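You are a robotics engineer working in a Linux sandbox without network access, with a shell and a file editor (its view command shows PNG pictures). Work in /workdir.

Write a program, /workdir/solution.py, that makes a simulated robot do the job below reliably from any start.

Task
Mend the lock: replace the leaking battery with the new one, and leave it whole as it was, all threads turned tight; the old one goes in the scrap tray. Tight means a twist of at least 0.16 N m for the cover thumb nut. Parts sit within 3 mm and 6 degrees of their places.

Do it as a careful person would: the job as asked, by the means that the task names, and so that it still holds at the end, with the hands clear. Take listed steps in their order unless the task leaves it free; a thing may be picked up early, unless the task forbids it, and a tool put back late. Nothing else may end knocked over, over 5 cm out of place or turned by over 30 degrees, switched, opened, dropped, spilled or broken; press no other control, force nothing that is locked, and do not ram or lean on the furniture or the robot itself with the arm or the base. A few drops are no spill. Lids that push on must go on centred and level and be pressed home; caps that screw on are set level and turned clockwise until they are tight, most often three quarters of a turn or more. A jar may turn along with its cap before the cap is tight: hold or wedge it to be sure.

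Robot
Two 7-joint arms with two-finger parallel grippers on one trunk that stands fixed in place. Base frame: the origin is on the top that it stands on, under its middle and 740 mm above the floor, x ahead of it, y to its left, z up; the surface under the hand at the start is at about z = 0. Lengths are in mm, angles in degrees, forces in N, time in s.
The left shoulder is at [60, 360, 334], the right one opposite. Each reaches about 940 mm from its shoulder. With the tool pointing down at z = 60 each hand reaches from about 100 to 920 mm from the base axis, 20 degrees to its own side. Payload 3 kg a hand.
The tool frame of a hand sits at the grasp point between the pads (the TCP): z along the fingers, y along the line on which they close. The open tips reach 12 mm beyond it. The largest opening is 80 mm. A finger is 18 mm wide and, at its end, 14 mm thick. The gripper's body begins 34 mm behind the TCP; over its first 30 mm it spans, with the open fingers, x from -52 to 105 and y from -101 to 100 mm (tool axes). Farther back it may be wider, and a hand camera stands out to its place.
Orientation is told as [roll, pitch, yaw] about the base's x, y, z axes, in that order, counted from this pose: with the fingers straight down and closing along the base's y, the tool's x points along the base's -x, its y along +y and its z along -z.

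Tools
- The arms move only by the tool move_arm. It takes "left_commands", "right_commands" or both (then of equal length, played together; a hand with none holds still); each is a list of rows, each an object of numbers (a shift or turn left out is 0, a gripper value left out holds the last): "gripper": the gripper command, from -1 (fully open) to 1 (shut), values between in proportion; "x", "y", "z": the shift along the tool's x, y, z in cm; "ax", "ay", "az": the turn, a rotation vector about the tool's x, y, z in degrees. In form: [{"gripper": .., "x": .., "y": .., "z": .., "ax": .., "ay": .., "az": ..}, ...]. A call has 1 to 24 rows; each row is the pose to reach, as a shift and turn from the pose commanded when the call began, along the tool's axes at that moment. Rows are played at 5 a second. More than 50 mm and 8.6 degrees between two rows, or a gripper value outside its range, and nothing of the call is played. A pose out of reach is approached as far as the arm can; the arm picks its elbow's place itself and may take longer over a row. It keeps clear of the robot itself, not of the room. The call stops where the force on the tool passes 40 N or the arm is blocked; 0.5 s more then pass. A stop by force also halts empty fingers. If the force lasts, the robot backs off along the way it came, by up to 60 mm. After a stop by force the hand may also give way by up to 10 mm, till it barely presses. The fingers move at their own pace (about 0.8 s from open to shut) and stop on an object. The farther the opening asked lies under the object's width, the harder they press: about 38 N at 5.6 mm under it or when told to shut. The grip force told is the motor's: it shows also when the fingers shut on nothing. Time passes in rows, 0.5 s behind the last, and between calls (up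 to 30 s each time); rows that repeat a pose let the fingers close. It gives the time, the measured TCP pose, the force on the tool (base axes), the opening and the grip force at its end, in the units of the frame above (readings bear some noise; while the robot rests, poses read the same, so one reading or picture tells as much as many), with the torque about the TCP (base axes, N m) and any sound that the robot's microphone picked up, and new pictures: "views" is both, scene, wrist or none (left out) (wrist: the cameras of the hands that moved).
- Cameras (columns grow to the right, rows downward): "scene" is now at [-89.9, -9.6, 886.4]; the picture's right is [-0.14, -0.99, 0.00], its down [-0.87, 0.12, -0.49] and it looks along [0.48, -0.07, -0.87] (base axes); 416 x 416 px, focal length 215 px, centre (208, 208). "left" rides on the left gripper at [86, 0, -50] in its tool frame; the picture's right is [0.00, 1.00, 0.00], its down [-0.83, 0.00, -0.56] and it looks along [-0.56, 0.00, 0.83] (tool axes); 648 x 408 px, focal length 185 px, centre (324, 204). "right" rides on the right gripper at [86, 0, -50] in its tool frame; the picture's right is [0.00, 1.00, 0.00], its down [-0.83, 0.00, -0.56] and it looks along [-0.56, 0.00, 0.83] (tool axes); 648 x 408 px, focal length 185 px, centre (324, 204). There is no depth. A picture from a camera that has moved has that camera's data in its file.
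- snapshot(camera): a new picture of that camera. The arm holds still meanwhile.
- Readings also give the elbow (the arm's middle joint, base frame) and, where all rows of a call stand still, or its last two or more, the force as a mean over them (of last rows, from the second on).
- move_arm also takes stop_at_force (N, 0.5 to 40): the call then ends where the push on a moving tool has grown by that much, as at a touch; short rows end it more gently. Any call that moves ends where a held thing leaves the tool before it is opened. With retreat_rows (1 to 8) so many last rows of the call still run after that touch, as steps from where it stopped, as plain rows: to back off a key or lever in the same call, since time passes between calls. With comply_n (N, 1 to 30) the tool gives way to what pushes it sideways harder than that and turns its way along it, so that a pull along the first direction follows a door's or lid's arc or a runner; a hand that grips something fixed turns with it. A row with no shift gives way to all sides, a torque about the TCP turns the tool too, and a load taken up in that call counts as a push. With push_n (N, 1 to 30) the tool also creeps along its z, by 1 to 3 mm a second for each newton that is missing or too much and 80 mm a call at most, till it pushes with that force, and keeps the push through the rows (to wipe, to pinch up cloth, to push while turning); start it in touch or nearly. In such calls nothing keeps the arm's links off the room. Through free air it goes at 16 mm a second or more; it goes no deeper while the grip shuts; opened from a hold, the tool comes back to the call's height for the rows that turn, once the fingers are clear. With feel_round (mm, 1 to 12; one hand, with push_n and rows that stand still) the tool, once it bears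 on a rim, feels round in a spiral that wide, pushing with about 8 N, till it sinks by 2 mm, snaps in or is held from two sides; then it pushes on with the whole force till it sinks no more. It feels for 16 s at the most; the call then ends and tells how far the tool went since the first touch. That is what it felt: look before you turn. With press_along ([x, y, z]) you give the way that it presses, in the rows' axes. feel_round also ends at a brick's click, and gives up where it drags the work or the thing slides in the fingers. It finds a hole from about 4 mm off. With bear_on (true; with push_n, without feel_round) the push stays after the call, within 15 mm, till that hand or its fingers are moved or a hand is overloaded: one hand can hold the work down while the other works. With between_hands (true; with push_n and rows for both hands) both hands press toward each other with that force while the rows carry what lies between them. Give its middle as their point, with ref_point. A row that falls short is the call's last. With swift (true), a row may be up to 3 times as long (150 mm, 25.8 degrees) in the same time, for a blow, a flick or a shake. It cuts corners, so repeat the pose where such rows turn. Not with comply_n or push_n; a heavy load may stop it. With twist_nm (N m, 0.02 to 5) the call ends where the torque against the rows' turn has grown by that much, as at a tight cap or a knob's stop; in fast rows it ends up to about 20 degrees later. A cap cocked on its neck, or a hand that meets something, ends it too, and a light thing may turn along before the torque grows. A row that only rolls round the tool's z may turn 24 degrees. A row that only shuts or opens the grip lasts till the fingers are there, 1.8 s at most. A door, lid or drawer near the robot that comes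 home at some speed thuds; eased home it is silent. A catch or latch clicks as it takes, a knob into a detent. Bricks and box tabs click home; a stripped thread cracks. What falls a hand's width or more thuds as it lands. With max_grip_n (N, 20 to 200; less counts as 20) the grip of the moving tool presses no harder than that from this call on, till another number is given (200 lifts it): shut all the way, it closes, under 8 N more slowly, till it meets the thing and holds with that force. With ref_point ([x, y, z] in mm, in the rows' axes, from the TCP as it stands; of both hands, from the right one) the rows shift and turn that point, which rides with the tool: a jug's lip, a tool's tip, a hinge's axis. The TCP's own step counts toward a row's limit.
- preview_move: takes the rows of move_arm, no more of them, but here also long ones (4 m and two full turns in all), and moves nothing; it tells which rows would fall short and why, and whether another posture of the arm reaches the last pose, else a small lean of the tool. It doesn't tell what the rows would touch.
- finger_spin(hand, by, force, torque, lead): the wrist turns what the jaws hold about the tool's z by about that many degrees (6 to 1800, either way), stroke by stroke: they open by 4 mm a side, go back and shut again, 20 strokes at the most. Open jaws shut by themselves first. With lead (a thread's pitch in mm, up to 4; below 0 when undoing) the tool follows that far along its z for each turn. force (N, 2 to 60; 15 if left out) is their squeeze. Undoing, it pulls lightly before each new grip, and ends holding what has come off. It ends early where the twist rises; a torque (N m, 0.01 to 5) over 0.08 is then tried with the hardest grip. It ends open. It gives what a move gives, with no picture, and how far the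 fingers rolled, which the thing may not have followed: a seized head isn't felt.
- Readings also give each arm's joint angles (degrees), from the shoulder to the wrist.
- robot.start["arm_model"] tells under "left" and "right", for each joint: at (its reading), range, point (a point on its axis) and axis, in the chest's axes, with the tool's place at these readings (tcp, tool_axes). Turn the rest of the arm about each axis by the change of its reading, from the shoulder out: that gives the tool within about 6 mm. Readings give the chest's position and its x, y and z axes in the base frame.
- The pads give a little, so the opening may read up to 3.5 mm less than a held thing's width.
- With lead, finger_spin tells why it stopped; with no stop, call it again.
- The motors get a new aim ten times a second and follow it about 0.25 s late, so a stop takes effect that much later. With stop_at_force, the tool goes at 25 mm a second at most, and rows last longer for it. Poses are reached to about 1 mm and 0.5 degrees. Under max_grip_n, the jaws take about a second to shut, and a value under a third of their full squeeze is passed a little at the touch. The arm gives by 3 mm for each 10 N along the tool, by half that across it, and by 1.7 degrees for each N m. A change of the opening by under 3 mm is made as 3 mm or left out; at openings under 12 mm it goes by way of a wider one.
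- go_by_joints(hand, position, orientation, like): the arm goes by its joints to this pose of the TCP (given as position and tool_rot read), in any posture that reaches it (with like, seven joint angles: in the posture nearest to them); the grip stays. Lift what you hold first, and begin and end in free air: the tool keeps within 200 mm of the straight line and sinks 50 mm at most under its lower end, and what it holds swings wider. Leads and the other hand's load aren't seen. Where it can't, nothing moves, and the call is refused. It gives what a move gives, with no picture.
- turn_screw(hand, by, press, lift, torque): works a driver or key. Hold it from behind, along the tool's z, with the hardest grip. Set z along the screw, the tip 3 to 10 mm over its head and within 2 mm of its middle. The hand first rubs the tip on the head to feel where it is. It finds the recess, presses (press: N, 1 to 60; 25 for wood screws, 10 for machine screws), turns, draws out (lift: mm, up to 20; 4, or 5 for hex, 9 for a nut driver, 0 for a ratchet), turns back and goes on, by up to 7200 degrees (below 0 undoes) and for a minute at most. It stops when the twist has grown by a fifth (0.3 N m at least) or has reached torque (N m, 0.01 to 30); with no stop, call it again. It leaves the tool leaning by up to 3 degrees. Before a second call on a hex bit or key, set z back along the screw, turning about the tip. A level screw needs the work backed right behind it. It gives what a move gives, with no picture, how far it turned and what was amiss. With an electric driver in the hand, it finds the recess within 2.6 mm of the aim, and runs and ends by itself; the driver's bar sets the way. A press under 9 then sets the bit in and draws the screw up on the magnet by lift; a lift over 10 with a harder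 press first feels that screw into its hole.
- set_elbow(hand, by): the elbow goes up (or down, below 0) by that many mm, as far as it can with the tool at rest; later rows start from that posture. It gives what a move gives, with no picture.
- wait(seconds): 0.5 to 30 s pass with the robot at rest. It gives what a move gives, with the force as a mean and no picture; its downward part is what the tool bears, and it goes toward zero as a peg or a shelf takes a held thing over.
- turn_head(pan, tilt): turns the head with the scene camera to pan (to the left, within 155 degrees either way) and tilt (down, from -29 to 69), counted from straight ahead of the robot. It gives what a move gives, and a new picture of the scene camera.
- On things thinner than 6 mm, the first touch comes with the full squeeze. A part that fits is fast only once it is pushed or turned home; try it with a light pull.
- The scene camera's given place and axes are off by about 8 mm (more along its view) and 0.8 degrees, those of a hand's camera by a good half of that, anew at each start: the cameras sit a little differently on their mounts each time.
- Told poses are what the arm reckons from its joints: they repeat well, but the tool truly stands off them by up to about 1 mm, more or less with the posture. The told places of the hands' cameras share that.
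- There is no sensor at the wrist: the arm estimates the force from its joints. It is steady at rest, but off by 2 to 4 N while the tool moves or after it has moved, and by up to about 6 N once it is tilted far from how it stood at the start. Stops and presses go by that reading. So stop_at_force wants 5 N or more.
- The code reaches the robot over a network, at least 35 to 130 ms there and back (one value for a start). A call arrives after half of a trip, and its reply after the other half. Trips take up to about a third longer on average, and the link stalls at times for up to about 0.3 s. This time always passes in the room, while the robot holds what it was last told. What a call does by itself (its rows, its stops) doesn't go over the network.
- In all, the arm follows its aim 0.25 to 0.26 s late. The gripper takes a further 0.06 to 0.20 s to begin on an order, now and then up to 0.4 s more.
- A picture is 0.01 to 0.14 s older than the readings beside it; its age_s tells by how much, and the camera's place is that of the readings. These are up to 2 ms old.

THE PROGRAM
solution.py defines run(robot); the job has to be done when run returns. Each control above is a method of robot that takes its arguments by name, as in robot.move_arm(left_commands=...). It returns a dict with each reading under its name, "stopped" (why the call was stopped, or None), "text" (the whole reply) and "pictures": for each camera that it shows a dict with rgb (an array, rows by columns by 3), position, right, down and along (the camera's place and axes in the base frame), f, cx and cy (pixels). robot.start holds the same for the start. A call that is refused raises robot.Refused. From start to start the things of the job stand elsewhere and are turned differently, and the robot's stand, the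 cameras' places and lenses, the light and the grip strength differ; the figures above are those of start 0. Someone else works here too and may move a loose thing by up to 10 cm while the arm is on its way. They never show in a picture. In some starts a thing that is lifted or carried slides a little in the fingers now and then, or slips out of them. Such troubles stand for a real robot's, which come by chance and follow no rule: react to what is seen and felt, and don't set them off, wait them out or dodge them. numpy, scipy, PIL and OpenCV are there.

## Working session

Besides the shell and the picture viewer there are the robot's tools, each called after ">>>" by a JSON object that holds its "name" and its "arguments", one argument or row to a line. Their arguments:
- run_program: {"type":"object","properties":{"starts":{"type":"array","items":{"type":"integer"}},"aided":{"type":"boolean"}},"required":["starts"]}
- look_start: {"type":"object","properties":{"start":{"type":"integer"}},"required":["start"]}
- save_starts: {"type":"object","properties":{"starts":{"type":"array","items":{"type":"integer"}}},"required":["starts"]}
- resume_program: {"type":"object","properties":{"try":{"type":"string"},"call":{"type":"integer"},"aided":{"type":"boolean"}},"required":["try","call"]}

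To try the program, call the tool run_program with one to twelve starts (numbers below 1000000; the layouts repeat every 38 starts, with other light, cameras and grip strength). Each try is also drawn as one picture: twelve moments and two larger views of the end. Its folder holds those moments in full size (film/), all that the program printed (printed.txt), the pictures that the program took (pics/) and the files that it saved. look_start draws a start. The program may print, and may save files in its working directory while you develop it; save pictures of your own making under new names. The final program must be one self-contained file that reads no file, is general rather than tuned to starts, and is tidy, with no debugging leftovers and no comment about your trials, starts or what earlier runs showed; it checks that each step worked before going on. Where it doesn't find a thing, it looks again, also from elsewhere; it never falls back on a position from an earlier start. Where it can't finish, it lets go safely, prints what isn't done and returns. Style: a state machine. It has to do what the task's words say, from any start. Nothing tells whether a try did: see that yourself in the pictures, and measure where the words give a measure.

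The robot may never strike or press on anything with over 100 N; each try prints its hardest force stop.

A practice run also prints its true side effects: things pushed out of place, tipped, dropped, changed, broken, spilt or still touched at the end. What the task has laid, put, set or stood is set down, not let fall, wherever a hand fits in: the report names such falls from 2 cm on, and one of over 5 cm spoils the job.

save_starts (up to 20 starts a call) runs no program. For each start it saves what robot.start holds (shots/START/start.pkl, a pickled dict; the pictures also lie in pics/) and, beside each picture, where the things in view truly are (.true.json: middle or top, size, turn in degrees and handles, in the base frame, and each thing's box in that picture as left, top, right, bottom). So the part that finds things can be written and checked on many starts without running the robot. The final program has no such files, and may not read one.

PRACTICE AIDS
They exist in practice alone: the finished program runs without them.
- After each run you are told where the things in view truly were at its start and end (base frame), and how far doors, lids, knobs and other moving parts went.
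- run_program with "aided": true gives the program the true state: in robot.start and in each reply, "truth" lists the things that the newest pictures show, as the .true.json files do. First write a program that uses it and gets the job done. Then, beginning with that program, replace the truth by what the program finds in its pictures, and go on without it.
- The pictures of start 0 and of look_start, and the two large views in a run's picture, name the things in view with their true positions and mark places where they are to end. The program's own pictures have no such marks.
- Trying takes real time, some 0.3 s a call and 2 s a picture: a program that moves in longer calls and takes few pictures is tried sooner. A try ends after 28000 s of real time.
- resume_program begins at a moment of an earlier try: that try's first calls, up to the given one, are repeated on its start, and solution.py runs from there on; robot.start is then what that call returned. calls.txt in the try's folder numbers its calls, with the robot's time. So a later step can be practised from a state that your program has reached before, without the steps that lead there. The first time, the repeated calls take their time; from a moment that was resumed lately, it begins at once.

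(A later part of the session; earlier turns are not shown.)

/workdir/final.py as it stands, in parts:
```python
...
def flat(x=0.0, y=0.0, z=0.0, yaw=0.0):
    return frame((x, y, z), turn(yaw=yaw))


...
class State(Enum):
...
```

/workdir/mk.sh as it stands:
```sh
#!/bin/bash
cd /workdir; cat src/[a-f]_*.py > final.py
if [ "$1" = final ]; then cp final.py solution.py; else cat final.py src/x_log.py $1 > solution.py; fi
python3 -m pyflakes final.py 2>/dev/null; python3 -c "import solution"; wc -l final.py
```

```bash
cd /workdir && cat src/b_things.py src/x_log.py; ls runs | tail -30; sed -n 355,380p runs/038_start119/calls.txt | cut -c1-260; cat runs/038_start119/printed.txt | head -40
```

```text
# ---------------------------------------------------------------- the things of the job
# The lock's x runs from its battery end to its thumb turn end, its y along the lever, its z up from
# the table. A part has the same axes and its origin in its foot.

# Hue, its spread, and the ramps (from 0 to 1) of saturation and of value, the lit table being white.
COLOURS = {
    "wood": (28, 14, (0.2, 0.45), (0.03, 0.08)),
    "yellow": (47, 7, (0.2, 0.8), (0.08, 0.16)),
    "orange": (27, 8, (0.3, 0.85), (0.1, 0.3)),
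    "red": (2, 10, (0.2, 0.45), (0.05, 0.12)),
    "green": (135, 30, (0.25, 0.5), (0.02, 0.05)),
    "blue": (215, 15, (0.25, 0.55), (0.1, 0.25)),
    "grey": (0, 180, (0.55, 0.4), (0.8, 0.62)),
    "drab": (0, 180, (0.8, 0.65), (0.8, 0.62)),
    "black": (0, 180, (-1, 0), (0.3, 0.14)),
}


@dataclass(eq=False)
class Thing:
    name: str
    shape: Shape
    looks: list                 # (shape, colour): the outlines to go by; no colour is any edge
    period: float = 180.0       # the turn after which it is the same again
    place: str = "astray"       # astray (to be found), table, loose (toppled or elsewhere), lock, tray or hand
    pose: np.ndarray = None
    rests: tuple = (UPRIGHT,)   # the frames in which it can lie; a quarter turn of pitch brings it nearer upright
    guises: tuple = (UPRIGHT,)  # those of them that are searched for one by one
    misses: tuple = ()          # the frames at which close views did not show it

    def rest(self, pose):
        """The way of lying that is nearest to a frame."""
        return min(self.rests, key=lambda rest: tilt(pose @ inverse(rest)))

    def lay(self, pose):
        """Enters it as lying on the table at about a frame."""
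        rest = self.rest(pose)
        self.pose, self.place = levelled(pose @ inverse(rest)) @ rest, "table" if rest is UPRIGHT else "loose"


@dataclass(eq=False)
class Part(Thing):
    seat: np.ndarray = None     # its frame in the lock
    grip: np.ndarray = None     # the tool's frame in the part
    width: float = 0.0          # between the fingers
    opening: float = 0.0        # of the fingers while they pass it
    lead_in: float = 0.0        # how far over its seat it meets its pins, spindle or brackets
    fastening: str = None       # snap or thread
    fast: bool = False          # it was felt to go home

    def side_grip(self, rest, pitch, yaw=0.0):
        """The tool's frame in the part, and the width there, to take its last prism as it lies toppled.

        After a quarter turn the fingertips still about clear the table.
        """
        x, y, z = apply(rest, self.shape.corners[-1]).T
        along = min(x.mean(), x.max() - 12, x.min() + 25) if pitch else x.mean()
        tool = [along, y.mean(), max(z.mean(), z.max() - 16, 16.5), 0, pitch, yaw]
        return inverse(rest) @ tool_frame(tool), np.ptp(y)


def make_part(name, prisms, colour, seat, grip, width, opening, lead_in, sides=(), rolls=(), **more):
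    """Sides are the yaws of the faces on which the part may land; rolls add those too long to be gripped across."""
    shape = Shape(*prisms)
    aside, over = ([shape.rested(turn(pitch=pitch) @ turn(yaw=yaw)) for yaw in sides] for pitch in (-90, 180))
    edgewise = [shape.rested(turn(roll, 0, yaw)) for roll in rolls for yaw in (0, 180)]
    lopsided, period = len(prisms) > 1, min(more.get("period", 180), 180)
    guises = edgewise[:1] + [rest for rest, yaw in zip(aside, sides) if lopsided or yaw < period]
    guises += over[:lopsided or colour is None]
    more = {"looks": [(shape, colour)], "place": "lock", **more,
            "rests": (UPRIGHT, *aside, *over, *edgewise), "guises": (UPRIGHT, *guises)}
    return Part(name, shape, seat=flat(seat[0], 0, seat[1]), grip=tool_frame([0, 0, grip[0], 0, 0, grip[1]]),
                width=width, opening=opening, lead_in=lead_in, **more)


BLOCK = Shape(box(299.5, 109.5, 0, 36))
BLOCK_TOP = Shape(box(299.5, 109.5, 36, 36))
WORKS = Shape(box(262, 49, 36, 41), box(110, 36, 41, 48, -48), box(56, 36, 41, 50, 70),
              box(24, 24, 41, 60, 26), box(8, 8, 60, 96, 26), box(6, 6, 50, 86, 70),
              *(box(9, 9, 41, 86, x) for x in (-116, 116)), *(box(5, 5, 41, 68, -22.5, y) for y in (-20, 20)))
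CIRCUIT = Shape(box(57, 41, 42, 43.6, 76))
COVER = [box(270, 58.3, 0, 36)]
WINDOW = Shape(box(70, 36, 36, 36, -55))
LEVER = [box(18.5, 124.4, 30, 42, 0, 52.4), box(18, 8.5, 2.2, 30, 0, 109.5), box(21.8, 21.8, 1.6, 30)]
KNOB = [box(12.6, 29.8, 1.4, 21.5)]
KNOB_FACES = (frame((0, 0, 1.4), DOWN), 1), (flat(z=21.5), -1)      # the one with the socket, and the top
BATTERY = [box(104.5, 29.8, 0.8, 16.3)]
LABEL = flat(-28, 0, 16.5)
BATTERY_TOP = Shape(box(104.5, 29.8, 16.3, 16.3))
NUT = [cylinder(12.1, 3.5, 14.3)]
THREAD_TURNS, THREAD_LENGTH = 6, 6.0
TRAY = Shape(box(150, 100, 0, 4), *(box(150, 3, 4, 30, 0, y) for y in (-48.5, 48.5)),
             *(box(3, 100, 4, 30, x) for x in (-73.5, 73.5)))
TRAY_OUTSIDE = Shape(rounded(150.4, 100.3, 10, 6, 28.7))
TRAY_FLOOR = 4.0
BOARD = Shape(cylinder(125, 0, 8))
PAGE = Shape(box(420, 315, 0, 0))
PAGE_REST = frame((0, -8, 132), turn(roll=56))
LEAFLET = Shape(*(box(500, 220 - 20 * k, 0, 30 * k + 30, 0, 10 * k - 10) for k in range(9)))
PILLARS = Shape(cylinder(45, 0, 500), *(cylinder(75, 0, 400, 60, y) for y in (-360, 360)))
HAND = [box(44, 204, -50, -34), box(64, 208, -110, -50, -3), box(26, 40, -92, -47, -41),
        box(77, 36, -68, -49, 58.5), box(94, 36, -100, -68, 67), box(90, 90, -260, -110)]
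SIGHT = np.linspace([0, 0, 6], [86, 0, -120], 10)
WRIST = np.array([[0, 0, -170.0], [0, 0, -230], [0, 0, -290]])       # its axis, also as the hand backs off
TUMBLE = (-32, 53)              # the tool's pitch when it takes a toppled part, and when it sets it down


def make_parts():
    """The lock's parts in the order in which they come off, and the new battery."""
    return [
        make_part("lever", LEVER, "black", (26, 74), (26, -90), 22.7, 38, 22, (0, 180), period=360, fastening="snap"),
        make_part("thumb turn", KNOB, "red", (70, 74), (15, -90), 12.5, 30, 12,
                  range(0, 360, 90), fastening="snap"),
        *(make_part(name, NUT, "yellow", (x, 73), (14, 0), 23.3, 36, 13, range(0, 360, 45), period=45,
                    fastening="thread") for name, x in (("far nut", 116), ("near nut", -116))),
        make_part("cover", COVER, None, (0, 37), (31, 0), 57.9, 74, 32, period=360,
                  looks=[(WINDOW, "black"), (Shape(*COVER), None)]),
        make_part("clamp", [box(17.8, 49.3, 0.5, 10.2)], "orange", (-22.5, 58), (13.8, 0), 49.3, 64, 11, (0, 180)),
        make_part("old battery", BATTERY, None, (-48, 41), (16, 0), 29.5, 44, 8, (0, 180), (90, -90), period=360,
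                  looks=[(Shape(*BATTERY), "grey"), (BATTERY_TOP, None)]),
        make_part("new battery", BATTERY, "blue", (-48, 41), (16, 0), 29.5, 44, 8, (0, 180), (90, -90), period=360,
                  place="astray"),
    ]


def fingers(opening):
    """The open fingers in the tool's frame."""
    return [box(length, width, foot, top, 0, side * (opening + width) / 2) for side in (-1, 1)
            for length, width, foot, top in ((19, 14, -8, 12), (20, 26, -20, -8), (24, 44, -34, -20))]


@lru_cache
def hand_points(opening):
    """Points that fill the hand, and the camera's line of sight while it hovers."""
    return np.r_[Shape(*HAND, *fingers(opening)).filling, SIGHT]


# ---- development only
import pickle as _pk, time as _tm, traceback as _tb, os as _os
_TN = {'lever':'door lever','thumb turn':'thumb turn','cover':'lock cover','clamp':'battery clamp','old battery':'leaking battery','new battery':'new battery','near nut':'cover thumb nut','far nut':'cover thumb nut','lock':'door lock','scrap tray':'scrap tray','leaflet':'leaflet'}
class _Spy:
    def __init__(s, robot):
        s.r, s.start, s.Refused, s.t, s.truth, s.n, s.pics, s.job = robot, robot.start, robot.Refused, 0, None, 0, 0, None
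        s.log = open('log.txt', 'w'); s.full = open('full.txt', 'w')
    def say(s, *a): print('%6.1f #%d' % (s.t, s.n), *a, file=s.log, flush=True)
    def __getattr__(s, name):
        def call(**kw):
            s.n += 1
            r = getattr(s.r, name)(**kw); s.t = r.get('t', s.t)
            text = ' | '.join(l for l in r['text'].split('\n') if not l.startswith(('left_', 'right_', 'chest', 'head', 't:', 'stops so far')) and 'joints allow' not in l)
            side = s.job.arm.side if s.job and s.job.arm else 'left'
            rows = kw.get(side + '_commands')
            print(s.n, s.t, name, {k: v for k, v in kw.items() if 'commands' not in k}, len(rows or ()), [r.get(side + '_' + k) for k in ('position', 'tool_rot', 'contact_force', 'opening', 'grasp_force', 'joint angles', 'moment')], text[:330], file=s.full, flush=True)
            if name != 'preview_move' and ('heard' in text or 'out of reach' in text or (r.get('stopped') and 'as was asked' not in text and 'sank' not in text)): s.say('   !', name, text[:200])
            if r.get('pictures'):
                s.truth = r.get('truth'); s.pics += 1
                cam, p = list(r['pictures'].items())[0]; j = s.job
                _pk.dump(dict(pic={k: v for k, v in p.items() if k != 'rgb'}, png=cv2.imencode('.png', p['rgb'])[1], cam=cam, truth=s.truth, arm=j.arm and (j.arm.pose, j.arm.opening, j.arm.mount), held=j.grip and j.grip.held, part=j.part and j.part.name,
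                              things={t.name: (t.place, t.pose) for t in (j.room.lock, j.room.tray, j.room.leaflet, *j.room.parts)}), open('p%03d.pkl' % s.pics, 'wb'))
            return r
        return call
    def err(s, name, pose):
        ts = [t for t in s.truth or () if t['name'] == _TN[name]]
        if not ts or pose is None: return ''
        t = min(ts, key=lambda t: np.linalg.norm(np.array(t['centre'][:2]) - pose[:2, 3]))
        T = flat(*t['centre'][:2], t['foot_top_z'][0], t['yaw']) @ flat(0, -51.7 * (name == 'lever')); d = inverse(T) @ pose
        return 'ERR %.1f %.1f %.1f y%.1f tilt %s' % (*d[:3, 3], wrap(heading(d), 45 if 'nut' in name else 180 if name in ('scrap tray', 'clamp', 'thumb turn', 'old battery') else 360), t['tilt'])
def _p(F): return 'None' if F is None else '(%.1f %.1f %.1f y%.1f t%.1f)' % (*F[:3, 3], heading(F), tilt(F))
def run(robot):
    spy = _Spy(robot); job = spy.job = Job(spy); room = job.room
    def hook(owner, name, after=None, before=None):
        f = getattr(owner, name)
        def g(*a, **k):
            if before: before(*a, **k)
            t0 = _tm.process_time(); r = f(*a, **k)
            if after: after(r, _tm.process_time() - t0, *a, **k)
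            return r
        setattr(owner, name, g)
    def state(name):
        f = getattr(job, name)
        def g():
            if name not in ('plan',): spy.say(name.upper(), (job.sought if name == 'find' else job.part).name if job.part else '', job.arm.side[0] if job.arm else '')
            try: return f()
            except (Trouble, spy.Refused) as e: spy.say('   TROUBLE', e); raise
        setattr(job, name, g)
    for st in State:
        if st is not State.DONE: state(st.name.lower())
    hook(room, 'survey', lambda r, dt, v: spy.say('   survey', *[f'{t.name} {_p(t.pose)} {spy.err(t.name, t.pose)};' for t in (room.lock, room.leaflet, room.tray, room.new)], '%.1fs' % dt))
    hook(room, 'calibrate', lambda r, dt, v, *a: spy.say('   calib p%d' % spy.pics, len(v), _p(r[0]), spy.err('lock', r[0]), 'mount', None if r[1] is None else np.round(r[1][:3, 3], 1), '%.1fs' % dt))
    hook(room, 'recognise', lambda r, dt, t, v, *a: spy.say('   recog p%d' % spy.pics, len(v), t.name, _p(r), r is not None and round(room.rate(t, v, r), 2), '%.1fs' % dt))
    hook(room, 'settle', lambda r, dt, t, *a: spy.say('   settle', t.name, t.place, 't%.0f' % tilt(t.pose), spy.err(t.name, t.pose)))
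    hook(room, 'refit', lambda r, dt, t, *a: spy.say('   refit p%d' % spy.pics, t.name, '%.2f' % r[0], 'moved', _p(inverse(room.pose(t)) @ r[1]), spy.err(t.name, r[1])))
    hook(job, 'see_held', lambda r, dt, v: spy.say('   held p%d %.2f' % (spy.pics, r[0]), 'd %.1f %.1f a%.1f' % tuple(r[1][[0, 2, 4]]), 'op', job.arm.opening, spy.err(job.part.name, tool_frame(job.arm.pose) @ job.grip.held)))
    hook(job, 'choose_grip', lambda r, dt: spy.say('   NO GRIP') if r is None else None if r.square else spy.say('   grip c%.0f' % r.cost, np.round(job.arm.pose_at(room.pose(job.part) @ r.tool)).astype(int).tolist(), 'rest t%.0f' % tilt(r.rest)))
    hook(room, 'glance', lambda r, dt, *a: r and spy.say('   GLANCE p%d' % spy.pics, [(t.name, _p(t.pose), spy.err(t.name, t.pose)) for t in (room.tray, *room.parts) if t.place == 'astray']))
    hook(room, 'hindrance', lambda r, dt, *a: r and spy.say('   IN WAY', r.name))
    hook(job, 'line_up', lambda r, dt, *a: spy.say('   goal', np.round(r, 1).tolist()))
    for arm in job.arms:
        hook(arm, 'touch', lambda r, dt, g, *a, arm=arm, **k: r and spy.say('   touch z%.1f' % arm.pose[2]))
        hook(arm, 'feel', lambda r, dt, w, arm=arm: spy.say('   FEEL', np.round(arm.pose[:3], 1).tolist()))
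        hook(arm, 'roll_range', lambda r, dt: spy.say('   range %.0f' % (r[1] - r[0])))
    try:
        if 'RESUME' in globals(): RESUME(job)
        job.run()
    except Exception: spy.say(_tb.format_exc()); raise
    finally: print('t', spy.t, 'calls', spy.n, 'pics', spy.pics)
036_start99
037_start102
037_start103
037_start104
037_start105
037_start106
037_start107
037_start108
037_start109
037_start110
037_start111
037_start112
037_start96
038_start113
038_start114
038_start115
038_start116
038_start117
038_start118
038_start119
038_start120
038_start121
038_start122
038_start123
038_start124
039_start18
040_start18
041_start18
042_start18
043_start18
355 600.7 s move_arm
356 603.0 s move_arm
357 604.2 s move_arm
358 605.4 s wait
359 606.5 s move_arm
360 608.1 s move_arm
361 608.3 s preview_move
362 608.5 s preview_move
363 612.8 s move_arm
364 612.9 s snapshot
365 613.1 s preview_move
366 613.3 s preview_move
367 617.0 s move_arm
368 617.1 s snapshot
369 617.3 s preview_move
370 617.5 s preview_move
371 621.5 s move_arm
372 621.7 s snapshot
373 624.8 s preview_move
374 625.0 s preview_move
375 629.2 s move_arm
376 629.4 s snapshot
377 629.5 s preview_move
378 629.7 s preview_move
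379 633.6 s move_arm
380 633.7 s snapshot
SEAT (new battery): it slipped out of the fingers
GRASP (new battery): the fingers did not get it
GRASP (new battery): the fingers did not get it
REACH (new battery): the new battery is not where it should be
GRASP (new battery): the fingers did not get it
GRASP (new battery): the fingers did not get it
GRASP (new battery): the fingers did not get it
GRASP (new battery): the fingers did not get it
GRASP (new battery): the fingers did not get it
GRASP (new battery): the fingers did not get it
GRASP (new battery): the fingers did not get it
GRASP (new battery): the fingers did not get it
GRASP (new battery): the fingers did not get it
The job is not done. The old battery is in the scrap tray, the new one is not in the lock. Not fitted or not fast: lever, thumb turn, far nut, near nut, cover, clamp.
```

```bash
cd /workdir && cat > src/x_edge.py <<'EOF'

def RESUME(job):
    room = job.room
    lever = flat(225, 93, 0, 22) @ flat(0, -51.7)
    for thing, place, pose in ((room.lock, 'astray', flat(248, -140, 0, -98)), (room.tray, 'table', flat(319, 145, 0, -59)),
                               (room.leaflet, 'astray', flat(575, -74, 0, -103)), (room.old, 'tray', flat(320, 145, 4, -59)),
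                               (room.new, 'astray', flat(540, 395, 0, 0)), (room.outer[5], 'table', flat(393, 0, 0, -18)),
                               (room.cover, 'table', flat(411, 329, 0, -78)), (room.nuts[0], 'table', flat(486, 450, 0, 0)),
                               (room.nuts[1], 'table', flat(170, 45, 0, 0)), (room.knob, 'table', flat(95, -105, 0, 60)),
                               (room.lever, 'table', lever)):
        thing.place, thing.pose = place, pose
    job.arm = job.arms[0]
    job.survey = lambda: State.PLAN
    nm = room.next_move
    room.next_move = lambda: (None, 'lock') if room.new.place == 'lock' else nm()
EOF
./mk.sh src/x_edge.py
```

```text
1751 final.py
```

>>> {"name": "resume_program", "arguments": {
  "try": "038_start119",
  "call": 372,
  "aided": true
}}

```text
start 119: the program ran to its end; ended at 817 s after 135 calls; force stops 0; side effects: none; picture: runs/044_start119/film.png
truly, at the start (base frame, mm): door lock middle [248.0, -140.0, 48.0], turned -98.0 degrees; new battery middle [293.0, -424.0, 17.0], turned 111.0 degrees; lock cover middle [248.0, -140.0, 55.0], turned -98.0 degrees; door lever middle [295.0, -173.0, 95.0], turned -98.0 degrees; lock scrap top [319.0, 145.0, 4.0], turned -59.0 degrees; leaflet middle [575.0, -74.0, 133.0], turned -103.0 degrees; parts board middle [284.0, -475.0, 4.0], turned -88.0 degrees; scrap tray middle [319.0, 145.0, 15.0], turned -59.0 degrees
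truly, at the end (base frame, mm): door lock middle [248.0, -140.0, 48.0], turned -98.0 degrees; new battery middle [256.0, -92.0, 50.0], turned -98.0 degrees; battery clamp middle [393.0, 0.0, 5.0], turned -18.0 degrees; lock cover middle [411.0, 329.0, 18.0], turned -78.0 degrees; cover thumb nut middle [171.0, 44.0, 7.0], turned -83.0 degrees; thumb turn middle [94.0, -103.0, 11.0], turned -138.0 degrees; door lever middle [225.0, 93.0, 21.0], turned 22.0 degrees; leaking battery middle [320.0, 145.0, 13.0], turned -59.0 degrees; lock scrap top [319.0, 145.0, 4.0], turned -59.0 degrees
The lock is whole with its new battery, and the old one lies in the scrap tray.
t 817.2 calls 135 pics 28
```

```bash
cd /workdir && cut -c1-220 runs/044_start119/log.txt; ls runs/044_start119/pics | tail -5
```

```text
   0.0 #0 FIND lock l
 631.7 #11    calib p3 3 (248.9 -140.1 0.0 y-98.0 t0.0) ERR -0.0 0.9 0.0 y-0.0 tilt 0 mount [ 0.4 -1.5  8.4] 1.6s
 631.7 #11    settle lock table t0 ERR -0.0 0.9 0.0 y-0.0 tilt 0
 631.7 #11 FIND new battery l
 648.9 #25    recog p6 3 new battery (543.8 407.3 15.0 y41.7 t88.7) 0.95 7.0s
 648.9 #25    settle new battery loose t90 ERR 1.1 -9.9 14.9 y-0.3 tilt 90
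 648.9 #25 REACH new battery l
 648.9 #26    grip c74 [550, 401, 16, 0, 0, 42] rest t90
 658.5 #29    refit p7 far nut 1.00 moved (2.1 0.1 0.0 y0.0 t0.0) ERR -1.5 1.5 0.0 y-4.0 tilt 0
 658.5 #29    refit p7 new battery 0.83 moved (1.3 0.0 -0.5 y0.0 t0.5) ERR 2.3 -10.5 14.9 y0.2 tilt 90
 658.5 #29 GRASP new battery l
 663.8 #32 LIFT new battery l
 663.8 #33    held p8 0.87 d 1.8 -1.0 a0.5 op 16.7 ERR 2.8 -8.5 15.1 y0.6 tilt 90
 665.4 #34 LAY new battery l
 674.3 #39    ! set_elbow left hand out of reach, approached as far as the arm can: row 1
 674.3 #40    refit p9 far nut 0.97 moved (1.3 -0.1 0.0 y0.0 t0.0) ERR -0.7 1.1 0.0 y-4.0 tilt 0
 674.3 #40    held p9 0.89 d 1.7 -0.8 a0.7 op 16.7 ERR 0.4 -8.1 15.6 y0.3 tilt 90
 675.8 #41    goal [520.9, 352.9, 15.5, 0.0, 0.0, -117.8]
 679.2 #42    touch z15.8
 679.2 #42 RELEASE new battery l
 681.9 #45    refit p10 new battery 0.71 moved (0.7 0.0 1.2 y-0.0 t0.1) ERR -1.0 -7.0 14.9 y0.2 tilt 90
 681.9 #45 REACH new battery l
 681.9 #46    grip c4 [537, 379, 16, 0, -32, -118] rest t90
 684.7 #48    refit p11 new battery 1.00 moved (2.1 0.0 -0.4 y-0.0 t0.0) ERR 1.1 -7.4 14.9 y0.2 tilt 90
 684.7 #48 GRASP new battery l
 690.0 #51 LIFT new battery l
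 690.0 #52    held p12 0.48 d 0.0 -0.3 a-0.0 op 16.7 ERR 0.6 -8.3 15.0 y0.2 tilt 90
 691.4 #53 LAY new battery l
 696.8 #57    held p13 0.50 d -0.0 -0.9 a0.0 op 16.7 ERR 2.9 7.9 52.2 y-7.4 tilt 90
 697.9 #58    goal [311.2, 411.0, 79.2, 0.0, 58.0, -37.8]
 701.5 #59    touch z79.1
 701.5 #59 RELEASE new battery l
 705.9 #63    refit p14 far nut 0.96 moved (1.6 -0.2 0.0 y0.0 t0.0) ERR -0.9 1.3 0.0 y-4.0 tilt 0
 705.9 #63 FIND new battery l
 718.9 #75    recog p17 3 new battery (306.1 405.0 52.6 y-38.8 t90.0) 0.8 9.2s
 718.9 #75    settle new battery loose t90 ERR 7.3 -4.4 52.2 y112.0 tilt 90
 718.9 #75 REACH new battery l
 718.9 #76    grip c5 [315, 414, 88, 0, -32, -131] rest t5
 730.9 #78    refit p18 cover 0.98 moved (0.7 1.0 0.0 y-0.5 t0.0) ERR 0.7 1.0 0.0 y-0.5 tilt 0
 730.9 #78    refit p18 new battery 0.99 moved (0.0 -1.2 -0.9 y0.0 t7.1) ERR 8.8 -4.1 52.2 y119.1 tilt 90
 730.9 #78 GRASP new battery l
 736.5 #81 LIFT new battery l
 736.5 #82    held p19 0.96 d 0.0 -1.0 a-0.0 op 30.2 ERR -0.6 8.6 52.1 y37.6 tilt 90
 737.9 #83 LAY new battery l
 748.4 #88    ! set_elbow left hand out of reach, approached as far as the arm can: row 1
 748.4 #89    held p20 0.70 d -0.0 -1.3 a0.0 op 30.0 ERR -0.5 0.3 4.8 y0.1 tilt 6
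 749.6 #90    goal [538.4, 393.9, 19.6, 0.0, 53.0, 76.0]
 753.5 #91    touch z14.5
 753.5 #91 RELEASE new battery l
 767.1 #98 FIND new battery l
 782.3 #113    recog p24 3 new battery (532.6 359.7 -0.5 y-103.4 t5.5) 0.91 3.6s
 782.3 #113    settle new battery table t0 ERR -0.1 1.7 0.0 y-0.4 tilt 0
 782.3 #113 REACH new battery l
 788.8 #116    refit p25 far nut 0.83 moved (1.0 -0.1 0.0 y0.0 t0.0) ERR -0.5 0.8 0.0 y-4.0 tilt 0
 788.8 #116    refit p25 new battery 0.95 moved (0.2 -0.9 0.0 y-0.1 t0.0) ERR 0.1 0.7 0.0 y-0.5 tilt 0
 788.8 #116 GRASP new battery l
 794.0 #119 LIFT new battery l
 794.0 #120    held p26 0.96 d -0.9 0.2 a-0.8 op 29.4 ERR -0.3 -0.0 0.0 y0.7 tilt 0
 795.7 #121 SEAT new battery l
 802.5 #126    refit p27 lock 0.90 moved (-0.5 0.3 0.0 y-0.2 t0.0) ERR -0.6 1.2 0.0 y-0.2 tilt 0
 802.5 #126    held p27 0.86 d -0.4 0.4 a-0.4 op 29.4 ERR 0.1 0.3 -0.3 y-0.2 tilt 0
 804.1 #127    goal [256.1, -92.1, 57.1, 0.0, 0.0, -98.2]
 807.3 #129    touch z57.1
 807.3 #129 FASTEN new battery l
 807.3 #129 RELEASE new battery l
 810.2 #132    refit p28 thumb turn 0.84 moved (0.9 0.8 0.0 y-6.3 t0.0) ERR -0.1 1.1 0.0 y11.7 tilt 0
 810.2 #132    refit p28 lock 0.89 moved (0.3 -0.1 0.0 y0.2 t0.0) ERR -0.3 1.1 0.0 y-0.1 tilt 0
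 810.2 #132    refit p28 new battery 1.00 moved (-0.1 0.6 0.0 y-0.1 t0.0) ERR 0.2 0.5 -0.0 y-0.2 tilt 0
543_left.png
549_left.json
549_left.png
555_left.json
555_left.png
```

View /workdir/runs/044_start119/film.png

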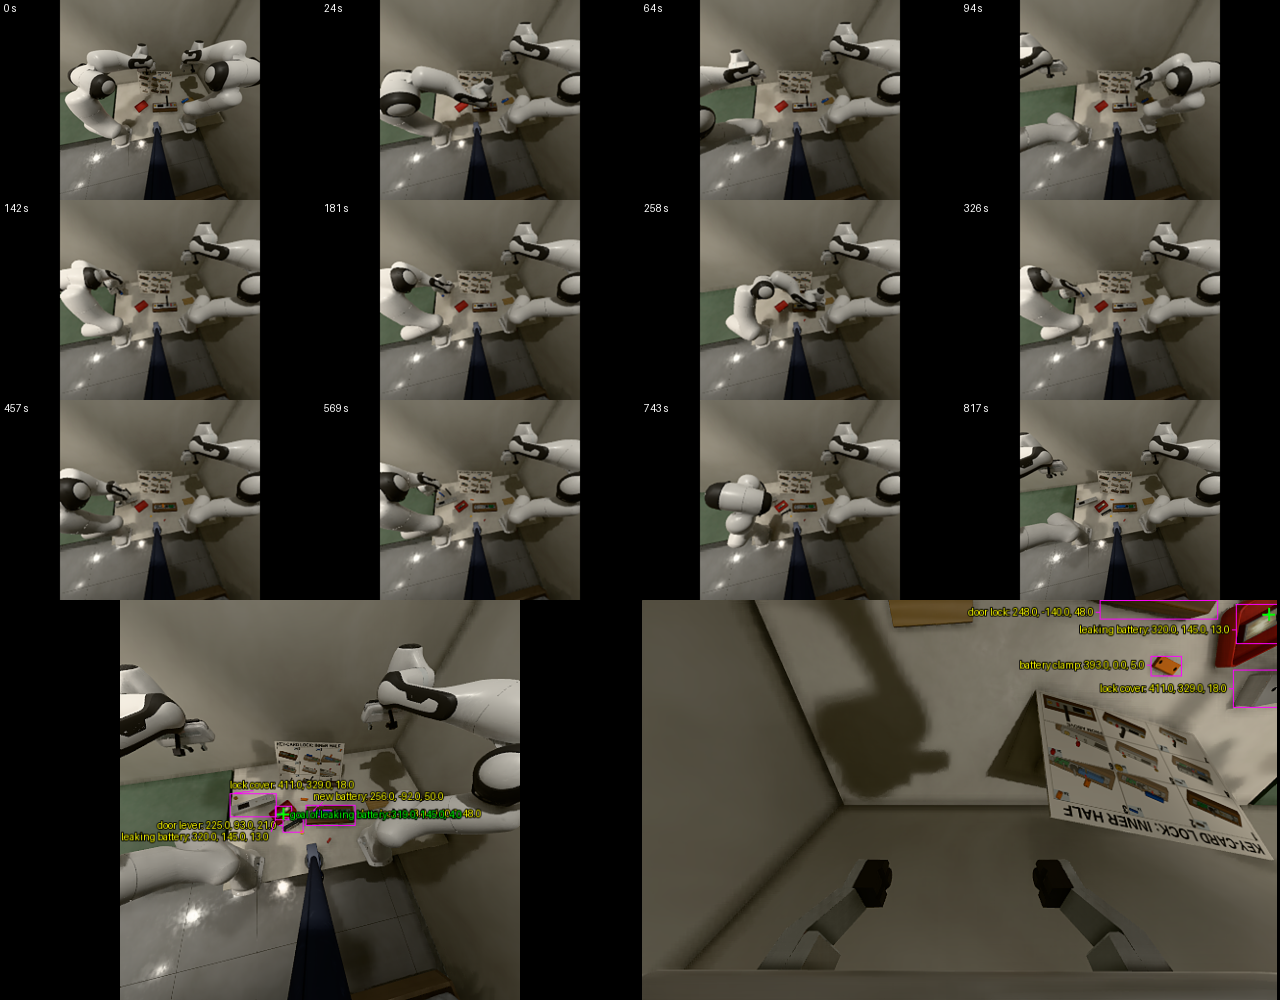

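```bash
cd /workdir && ./mk.sh final && awk 'length>120{print FILENAME": "FNR}' solution.py; grep -n -i -E "truth|pickle|open\(|debug|start[0-9]|RESUME|TODO|trial|earlier run" solution.py; grep -n "print(" solution.py; cp solution.py old/solution_045.py; mkdir -p old/src_045 && cp src/[a-f]_*.py old/src_045/; sed -n 1,40p solution.py
```

```text
1751 final.py
1244:                print(f"{state.name} ({self.part.name if self.part else 'start'}): {trouble}")
1270:            print("The lock is whole with its new battery, and the old one lies in the scrap tray.")
1452:        print("The job is not done. The old battery is " + ("" if room.old.place == "tray" else "not ") +
"""Replaces the leaking battery of a key-card door lock.

The left arm takes the lock apart (lever, thumb turn, two thumb nuts, cover, clamp, battery) and
builds it up again in the reverse order; the right arm helps where the left cannot reach. Things
are found by fitting their outlines to the pictures. The job is a state machine (class Job) that
moves one part at a time and checks each move. Lengths are in mm, angles in degrees, forces in N.
"""
import itertools
import re
from collections import Counter
from dataclasses import dataclass
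from enum import Enum
from functools import lru_cache

import cv2
import numpy as np
from scipy.optimize import least_squares
from scipy.spatial.transform import Rotation

UP = np.array([0.0, 0.0, 1.0])
DOWN = np.diag([-1.0, 1.0, -1.0])
UPRIGHT = np.eye(4)


class Trouble(Exception):
    """A step went wrong and has to be tried again."""


class Blocked(Trouble):
    """An arm met something on its way."""


class Stuck(Exception):
    """A step went wrong too often."""


# ---------------------------------------------------------------- geometry
# A frame is a 4 x 4 matrix. A tool pose is [x, y, z, roll, pitch, yaw], the yaw not wrapped.

def turn(roll=0.0, pitch=0.0, yaw=0.0):
```

>>> {"name": "run_program", "arguments": {
  "starts": [125,126,127,128,129,130,131,132,133,134,135,136]
}}

```text
start 125: the program ran to its end; ended at 882 s after 546 calls; force stops 0; side effects: none; picture: runs/045_start125/film.png
truly, at the start (base frame, mm): door lock middle [241.0, -53.0, 48.0], turned -132.0 degrees; new battery middle [275.0, -409.0, 17.0], turned 173.0 degrees; lock cover middle [241.0, -53.0, 55.0], turned -132.0 degrees; door lever middle [262.0, -107.0, 95.0], turned -132.0 degrees; lock scrap top [260.0, 208.0, 4.0], turned -85.0 degrees; leaflet middle [604.0, -178.0, 133.0], turned -96.0 degrees
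truly, at the end (base frame, mm): door lock middle [240.0, -52.0, 48.0], turned -131.0 degrees; lock cover middle [240.0, -53.0, 55.0], turned -131.0 degrees; cover thumb nut middle [317.0, 35.0, 80.0], turned 153.0 degrees; cover thumb nut middle [164.0, -139.0, 80.0], turned 117.0 degrees; thumb turn middle [194.0, -105.0, 85.0], turned -132.0 degrees; door lever middle [262.0, -106.0, 95.0], turned -132.0 degrees; leaking battery middle [260.0, 208.0, 13.0], turned 95.0 degrees; lock scrap top [260.0, 208.0, 4.0], turned -85.0 degrees; leaflet middle [604.0, -178.0, 133.0], turned -96.0 degrees
The lock is whole with its new battery, and the old one lies in the scrap tray.

start 126: the program ran to its end; ended at 972 s after 592 calls; force stops 0; side effects: none; picture: runs/045_start126/film.png
truly, at the start (base frame, mm): door lock middle [210.0, -120.0, 48.0], turned -118.0 degrees; new battery middle [229.0, -364.0, 17.0], turned 67.0 degrees; lock cover middle [210.0, -120.0, 55.0], turned -118.0 degrees; cover thumb nut middle [155.0, -222.0, 80.0], turned -118.0 degrees; thumb turn middle [177.0, -182.0, 85.0], turned -118.0 degrees; door lever middle [243.0, -167.0, 95.0], turned -118.0 degrees; lock scrap top [243.0, 160.0, 4.0], turned -120.0 degrees; leaflet middle [545.0, -34.0, 133.0], turned -101.0 degrees; parts board middle [273.0, -372.0, 4.0], turned -92.0 degrees; scrap tray middle [243.0, 160.0, 15.0], turned -120.0 degrees
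truly, at the end (base frame, mm): door lock middle [210.0, -119.0, 48.0], turned -118.0 degrees; lock cover middle [211.0, -120.0, 55.0], turned -118.0 degrees; cover thumb nut middle [265.0, -17.0, 80.0], turned -148.0 degrees; cover thumb nut middle [155.0, -221.0, 80.0], turned 46.0 degrees; thumb turn middle [177.0, -181.0, 85.0], turned -118.0 degrees; door lever middle [243.0, -167.0, 95.0], turned -119.0 degrees; leaking battery middle [243.0, 160.0, 13.0], turned 60.0 degrees; lock scrap top [243.0, 160.0, 4.0], turned -120.0 degrees
The lock is whole with its new battery, and the old one lies in the scrap tray.

start 127: the program ran to its end; ended at 955 s after 594 calls; force stops 0; side effects: none; picture: runs/045_start127/film.png
truly, at the start (base frame, mm): door lock middle [178.0, -126.0, 48.0], turned -92.0 degrees; new battery middle [303.0, -433.0, 17.0], turned -87.0 degrees; lock cover middle [178.0, -126.0, 55.0], turned -92.0 degrees; door lever middle [228.0, -154.0, 95.0], turned -92.0 degrees; lock scrap top [278.0, 193.0, 4.0], turned -118.0 degrees; leaflet middle [613.0, -91.0, 133.0], turned -88.0 degrees
truly, at the end (base frame, mm): door lock middle [178.0, -124.0, 48.0], turned -93.0 degrees; lock cover middle [177.0, -124.0, 55.0], turned -93.0 degrees; cover thumb nut middle [183.0, -8.0, 80.0], turned -120.0 degrees; cover thumb nut middle [172.0, -240.0, 80.0], turned 74.0 degrees; thumb turn middle [174.0, -194.0, 85.0], turned 87.0 degrees; door lever middle [228.0, -152.0, 95.0], turned -93.0 degrees; leaking battery middle [277.0, 194.0, 13.0], turned 61.0 degrees; lock scrap top [278.0, 193.0, 4.0], turned -118.0 degrees
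The lock is whole with its new battery, and the old one lies in the scrap tray.

start 128: the program ran to its end; ended at 922 s after 567 calls; force stops 0; side effects: none; picture: runs/045_start128/film.png
truly, at the start (base frame, mm): door lock middle [285.0, 8.0, 48.0], turned -107.0 degrees; new battery middle [296.0, -342.0, 14.0], turned -134.0 degrees; lock cover middle [285.0, 8.0, 55.0], turned -107.0 degrees; door lever middle [327.0, -32.0, 95.0], turned -107.0 degrees; lock scrap top [255.0, 303.0, 4.0], turned -100.0 degrees; leaflet middle [547.0, -7.0, 133.0], turned -93.0 degrees; scrap tray middle [255.0, 303.0, 15.0], turned -100.0 degrees; parts board middle [250.0, -302.0, 4.0], turned -111.0 degrees
truly, at the end (base frame, mm): door lock middle [285.0, 10.0, 48.0], turned -107.0 degrees; lock cover middle [284.0, 9.0, 55.0], turned -107.0 degrees; cover thumb nut middle [319.0, 120.0, 80.0], turned -168.0 degrees; cover thumb nut middle [251.0, -101.0, 80.0], turned -46.0 degrees; thumb turn middle [264.0, -57.0, 85.0], turned -107.0 degrees; door lever middle [327.0, -30.0, 95.0], turned -107.0 degrees; leaking battery middle [256.0, 303.0, 13.0], turned 95.0 degrees; lock scrap top [255.0, 303.0, 4.0], turned -100.0 degrees
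GRASP (new battery): the fingers did not get it
The lock is whole with its new battery, and the old one lies in the scrap tray.

start 129: the program ran to its end; ended at 1060 s after 701 calls; force stops 0; side effects: none; picture: runs/045_start129/film.png
truly, at the start (base frame, mm): door lock middle [211.0, -94.0, 48.0], turned -89.0 degrees; new battery middle [241.0, -368.0, 14.0], turned 86.0 degrees; lock cover middle [211.0, -94.0, 55.0], turned -89.0 degrees; door lever middle [263.0, -119.0, 95.0], turned -89.0 degrees; lock scrap top [322.0, 203.0, 4.0], turned -90.0 degrees; leaflet middle [570.0, 11.0, 133.0], turned -73.0 degrees; scrap tray middle [322.0, 203.0, 15.0], turned -90.0 degrees; parts board middle [274.0, -434.0, 4.0], turned -115.0 degrees
truly, at the end (base frame, mm): door lock middle [211.0, -93.0, 48.0], turned -89.0 degrees; lock cover middle [212.0, -94.0, 55.0], turned -89.0 degrees; cover thumb nut middle [209.0, 23.0, 80.0], turned -167.0 degrees; cover thumb nut middle [213.0, -209.0, 80.0], turned 148.0 degrees; thumb turn middle [212.0, -163.0, 85.0], turned -89.0 degrees; door lever middle [263.0, -118.0, 95.0], turned -89.0 degrees; leaking battery middle [324.0, 202.0, 13.0], turned 91.0 degrees; lock scrap top [322.0, 203.0, 4.0], turned -90.0 degrees
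GRASP (clamp): the fingers did not get it
LIFT (far nut): it is not between the fingers as it should be
LIFT (far nut): it is not between the fingers as it should be
The lock is whole with its new battery, and the old one lies in the scrap tray.

start 130: the program ran to its end; ended at 1019 s after 658 calls; force stops 1, the hardest at 40 N; side effects: none; picture: runs/045_start130/film.png
truly, at the start (base frame, mm): door lock middle [140.0, -92.0, 48.0], turned -99.0 degrees; new battery middle [242.0, -405.0, 17.0], turned 39.0 degrees; lock cover middle [140.0, -92.0, 55.0], turned -99.0 degrees; door lever middle [187.0, -126.0, 95.0], turned -99.0 degrees; lock scrap top [334.0, 83.0, 4.0], turned -103.0 degrees; leaflet middle [590.0, -210.0, 133.0], turned -97.0 degrees; parts board middle [276.0, -422.0, 4.0], turned -98.0 degrees; scrap tray middle [334.0, 83.0, 15.0], turned -103.0 degrees
truly, at the end (base frame, mm): door lock middle [137.0, -92.0, 48.0], turned -99.0 degrees; lock cover middle [137.0, -92.0, 55.0], turned -99.0 degrees; cover thumb nut middle [155.0, 22.0, 80.0], turned -170.0 degrees; cover thumb nut middle [120.0, -207.0, 80.0], turned 64.0 degrees; thumb turn middle [127.0, -161.0, 85.0], turned 82.0 degrees; door lever middle [185.0, -125.0, 95.0], turned -98.0 degrees; leaking battery middle [333.0, 84.0, 13.0], turned -103.0 degrees; lock scrap top [334.0, 83.0, 4.0], turned -103.0 degrees; leaflet middle [590.0, -210.0, 133.0], turned -97.0 degrees
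LAY (near nut): it slipped out of the fingers
SEAT (cover): it slipped out of the fingers
The lock is whole with its new battery, and the old one lies in the scrap tray.

start 131: the program ran to its end; ended at 682 s after 412 calls; force stops 1, the hardest at 40 N; side effects: none; picture: runs/045_start131/film.png
truly, at the start (base frame, mm): door lock middle [206.0, -102.0, 48.0], turned -57.0 degrees; new battery middle [315.0, -344.0, 16.0], turned -67.0 degrees; lock cover middle [206.0, -102.0, 55.0], turned -57.0 degrees; door lever middle [263.0, -96.0, 95.0], turned -57.0 degrees; lock scrap top [297.0, 187.0, 4.0], turned -96.0 degrees; leaflet middle [566.0, -46.0, 133.0], turned -93.0 degrees; parts board middle [263.0, -360.0, 4.0], turned -97.0 degrees; scrap tray middle [297.0, 187.0, 15.0], turned -96.0 degrees
truly, at the end (base frame, mm): door lock middle [400.0, 388.0, 48.0], turned -18.0 degrees; lock cover middle [400.0, 389.0, 55.0], turned -18.0 degrees; thumb turn middle [425.0, 211.0, 11.0], turned 27.0 degrees; door lever middle [375.0, 126.0, 21.0], turned -53.0 degrees; leaking battery middle [298.0, 188.0, 13.0], turned -96.0 degrees; lock scrap top [296.0, 191.0, 4.0], turned -96.0 degrees
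LAY (thumb turn): it slipped out of the fingers
SEAT (cover): it does not go into its place
LAY (cover): something is in the way
LAY (cover): the left arm can't reach a place for it
LAY (cover): the left arm can't reach a place for it
LAY (cover): the left arm can't reach a place for it
LAY (cover): the left arm can't reach a place for it
LAY (cover): the left arm can't reach a place for it
LAY (cover): the left arm can't reach a place for it
LAY (cover): the left arm can't reach a place for it
LAY (cover): the left arm can't reach a place for it
LAY (cover): the left arm can't reach a place for it
LAY (cover): the left arm can't reach a place for it
LAY (cover): the left arm can't reach a place for it
The job is not done. The old battery is in the scrap tray, the new one is in the lock. Not fitted or not fast: lever, thumb turn, far nut, near nut, cover.

start 132: the program ran to its end; ended at 807 s after 516 calls; force stops 0; side effects: none; picture: runs/045_start132/film.png
truly, at the start (base frame, mm): door lock middle [378.0, -133.0, 48.0], turned -82.0 degrees; new battery middle [242.0, -459.0, 17.0], turned 151.0 degrees; lock cover middle [378.0, -133.0, 55.0], turned -82.0 degrees; cover thumb nut middle [362.0, -18.0, 80.0], turned -82.0 degrees; cover thumb nut middle [394.0, -248.0, 80.0], turned -82.0 degrees; thumb turn middle [388.0, -202.0, 85.0], turned -82.0 degrees; door lever middle [433.0, -151.0, 95.0], turned -82.0 degrees; lock scrap top [273.0, 151.0, 4.0], turned -58.0 degrees; leaflet middle [627.0, -103.0, 133.0], turned -90.0 degrees; scrap tray middle [273.0, 151.0, 15.0], turned -58.0 degrees; parts board middle [244.0, -393.0, 4.0], turned -94.0 degrees
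truly, at the end (base frame, mm): door lock middle [379.0, -131.0, 48.0], turned -82.0 degrees; lock cover middle [379.0, -132.0, 55.0], turned -82.0 degrees; cover thumb nut middle [363.0, -17.0, 80.0], turned -145.0 degrees; cover thumb nut middle [395.0, -246.0, 80.0], turned 126.0 degrees; thumb turn middle [389.0, -201.0, 85.0], turned -81.0 degrees; door lever middle [434.0, -150.0, 95.0], turned -82.0 degrees; leaking battery middle [274.0, 151.0, 13.0], turned -59.0 degrees; lock scrap top [273.0, 151.0, 4.0], turned -58.0 degrees
The lock is whole with its new battery, and the old one lies in the scrap tray.

start 133: the program ran to its end; ended at 1150 s after 691 calls; force stops 1, the hardest at 40 N; side effects: none; picture: runs/045_start133/film.png
truly, at the start (base frame, mm): door lock middle [205.0, -121.0, 48.0], turned -100.0 degrees; new battery middle [277.0, -413.0, 17.0], turned 47.0 degrees; lock cover middle [205.0, -121.0, 55.0], turned -100.0 degrees; door lever middle [252.0, -155.0, 95.0], turned -100.0 degrees; lock scrap top [305.0, 173.0, 4.0], turned -78.0 degrees; leaflet middle [542.0, -230.0, 133.0], turned -85.0 degrees; parts board middle [254.0, -401.0, 4.0], turned -103.0 degrees; scrap tray middle [305.0, 173.0, 15.0], turned -78.0 degrees
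truly, at the end (base frame, mm): door lock middle [205.0, -121.0, 48.0], turned -100.0 degrees; lock cover middle [205.0, -122.0, 55.0], turned -100.0 degrees; cover thumb nut middle [225.0, -7.0, 80.0], turned 166.0 degrees; cover thumb nut middle [184.0, -236.0, 80.0], turned -115.0 degrees; thumb turn middle [192.0, -190.0, 85.0], turned -100.0 degrees; door lever middle [251.0, -156.0, 95.0], turned -100.0 degrees; leaking battery middle [304.0, 172.0, 13.0], turned -78.0 degrees; lock scrap top [305.0, 173.0, 4.0], turned -78.0 degrees; leaflet middle [542.0, -230.0, 133.0], turned -85.0 degrees
REACH (old battery): the old battery is not where it should be
REACH (old battery): the old battery is not where it should be
REACH (old battery): the old battery is not where it should be
The lock is whole with its new battery, and the old one lies in the scrap tray.

start 134: the program ran to its end; ended at 917 s after 568 calls; force stops 0; side effects: none; picture: runs/045_start134/film.png
truly, at the start (base frame, mm): door lock middle [388.0, -123.0, 48.0], turned -103.0 degrees; new battery middle [274.0, -380.0, 17.0], turned -74.0 degrees; lock cover middle [388.0, -123.0, 55.0], turned -103.0 degrees; cover thumb nut middle [414.0, -10.0, 80.0], turned -103.0 degrees; cover thumb nut middle [362.0, -236.0, 80.0], turned -103.0 degrees; thumb turn middle [372.0, -192.0, 85.0], turned -103.0 degrees; door lever middle [432.0, -160.0, 95.0], turned -103.0 degrees; lock scrap top [265.0, 146.0, 4.0], turned -71.0 degrees; leaflet middle [618.0, -84.0, 133.0], turned -91.0 degrees; scrap tray middle [265.0, 146.0, 15.0], turned -71.0 degrees; parts board middle [270.0, -411.0, 4.0], turned -110.0 degrees
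truly, at the end (base frame, mm): door lock middle [387.0, -122.0, 48.0], turned -103.0 degrees; lock cover middle [386.0, -123.0, 55.0], turned -103.0 degrees; cover thumb nut middle [413.0, -9.0, 80.0], turned -176.0 degrees; cover thumb nut middle [361.0, -235.0, 80.0], turned -177.0 degrees; thumb turn middle [372.0, -190.0, 85.0], turned -102.0 degrees; door lever middle [432.0, -159.0, 95.0], turned -103.0 degrees; leaking battery middle [266.0, 142.0, 13.0], turned -71.0 degrees; lock scrap top [265.0, 146.0, 4.0], turned -71.0 degrees
REACH (old battery): the old battery is not where it should be
The lock is whole with its new battery, and the old one lies in the scrap tray.

start 135: the program ran to its end; ended at 856 s after 514 calls; force stops 0; side effects: none; picture: runs/045_start135/film.png
truly, at the start (base frame, mm): door lock middle [266.0, -117.0, 48.0], turned -112.0 degrees; new battery middle [312.0, -358.0, 17.0], turned -180.0 degrees; lock cover middle [266.0, -117.0, 55.0], turned -112.0 degrees; door lever middle [304.0, -161.0, 95.0], turned -112.0 degrees; lock scrap top [229.0, 170.0, 4.0], turned -62.0 degrees; leaflet middle [518.0, -76.0, 133.0], turned -92.0 degrees; parts board middle [283.0, -413.0, 4.0], turned -104.0 degrees; scrap tray middle [229.0, 170.0, 15.0], turned -62.0 degrees
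truly, at the end (base frame, mm): door lock middle [264.0, -115.0, 48.0], turned -112.0 degrees; lock cover middle [263.0, -115.0, 55.0], turned -112.0 degrees; cover thumb nut middle [307.0, -7.0, 80.0], turned -68.0 degrees; cover thumb nut middle [221.0, -223.0, 80.0], turned 101.0 degrees; thumb turn middle [238.0, -180.0, 85.0], turned -112.0 degrees; door lever middle [302.0, -159.0, 95.0], turned -112.0 degrees; leaking battery middle [228.0, 169.0, 13.0], turned -62.0 degrees; lock scrap top [229.0, 170.0, 4.0], turned -62.0 degrees
The lock is whole with its new battery, and the old one lies in the scrap tray.

start 136: the program ran to its end; ended at 948 s after 593 calls; force stops 0; side effects: none; picture: runs/045_start136/film.png
truly, at the start (base frame, mm): door lock middle [258.0, -2.0, 48.0], turned -112.0 degrees; new battery middle [230.0, -317.0, 13.0], turned 71.0 degrees; lock cover middle [258.0, -2.0, 55.0], turned -112.0 degrees; door lever middle [296.0, -45.0, 95.0], turned -112.0 degrees; lock scrap top [255.0, 293.0, 4.0], turned -68.0 degrees; leaflet middle [543.0, 41.0, 133.0], turned -88.0 degrees; scrap tray middle [255.0, 293.0, 15.0], turned -68.0 degrees; parts board middle [292.0, -308.0, 4.0], turned -109.0 degrees
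truly, at the end (base frame, mm): door lock middle [257.0, -1.0, 48.0], turned -112.0 degrees; lock cover middle [258.0, -2.0, 55.0], turned -112.0 degrees; cover thumb nut middle [302.0, 106.0, 80.0], turned -169.0 degrees; cover thumb nut middle [213.0, -108.0, 80.0], turned 78.0 degrees; thumb turn middle [231.0, -66.0, 85.0], turned -112.0 degrees; door lever middle [295.0, -45.0, 95.0], turned -113.0 degrees; leaking battery middle [256.0, 293.0, 13.0], turned 112.0 degrees; lock scrap top [255.0, 293.0, 4.0], turned -68.0 degrees
RELEASE (near nut): the near nut is not where it should be
The lock is whole with its new battery, and the old one lies in the scrap tray.
```

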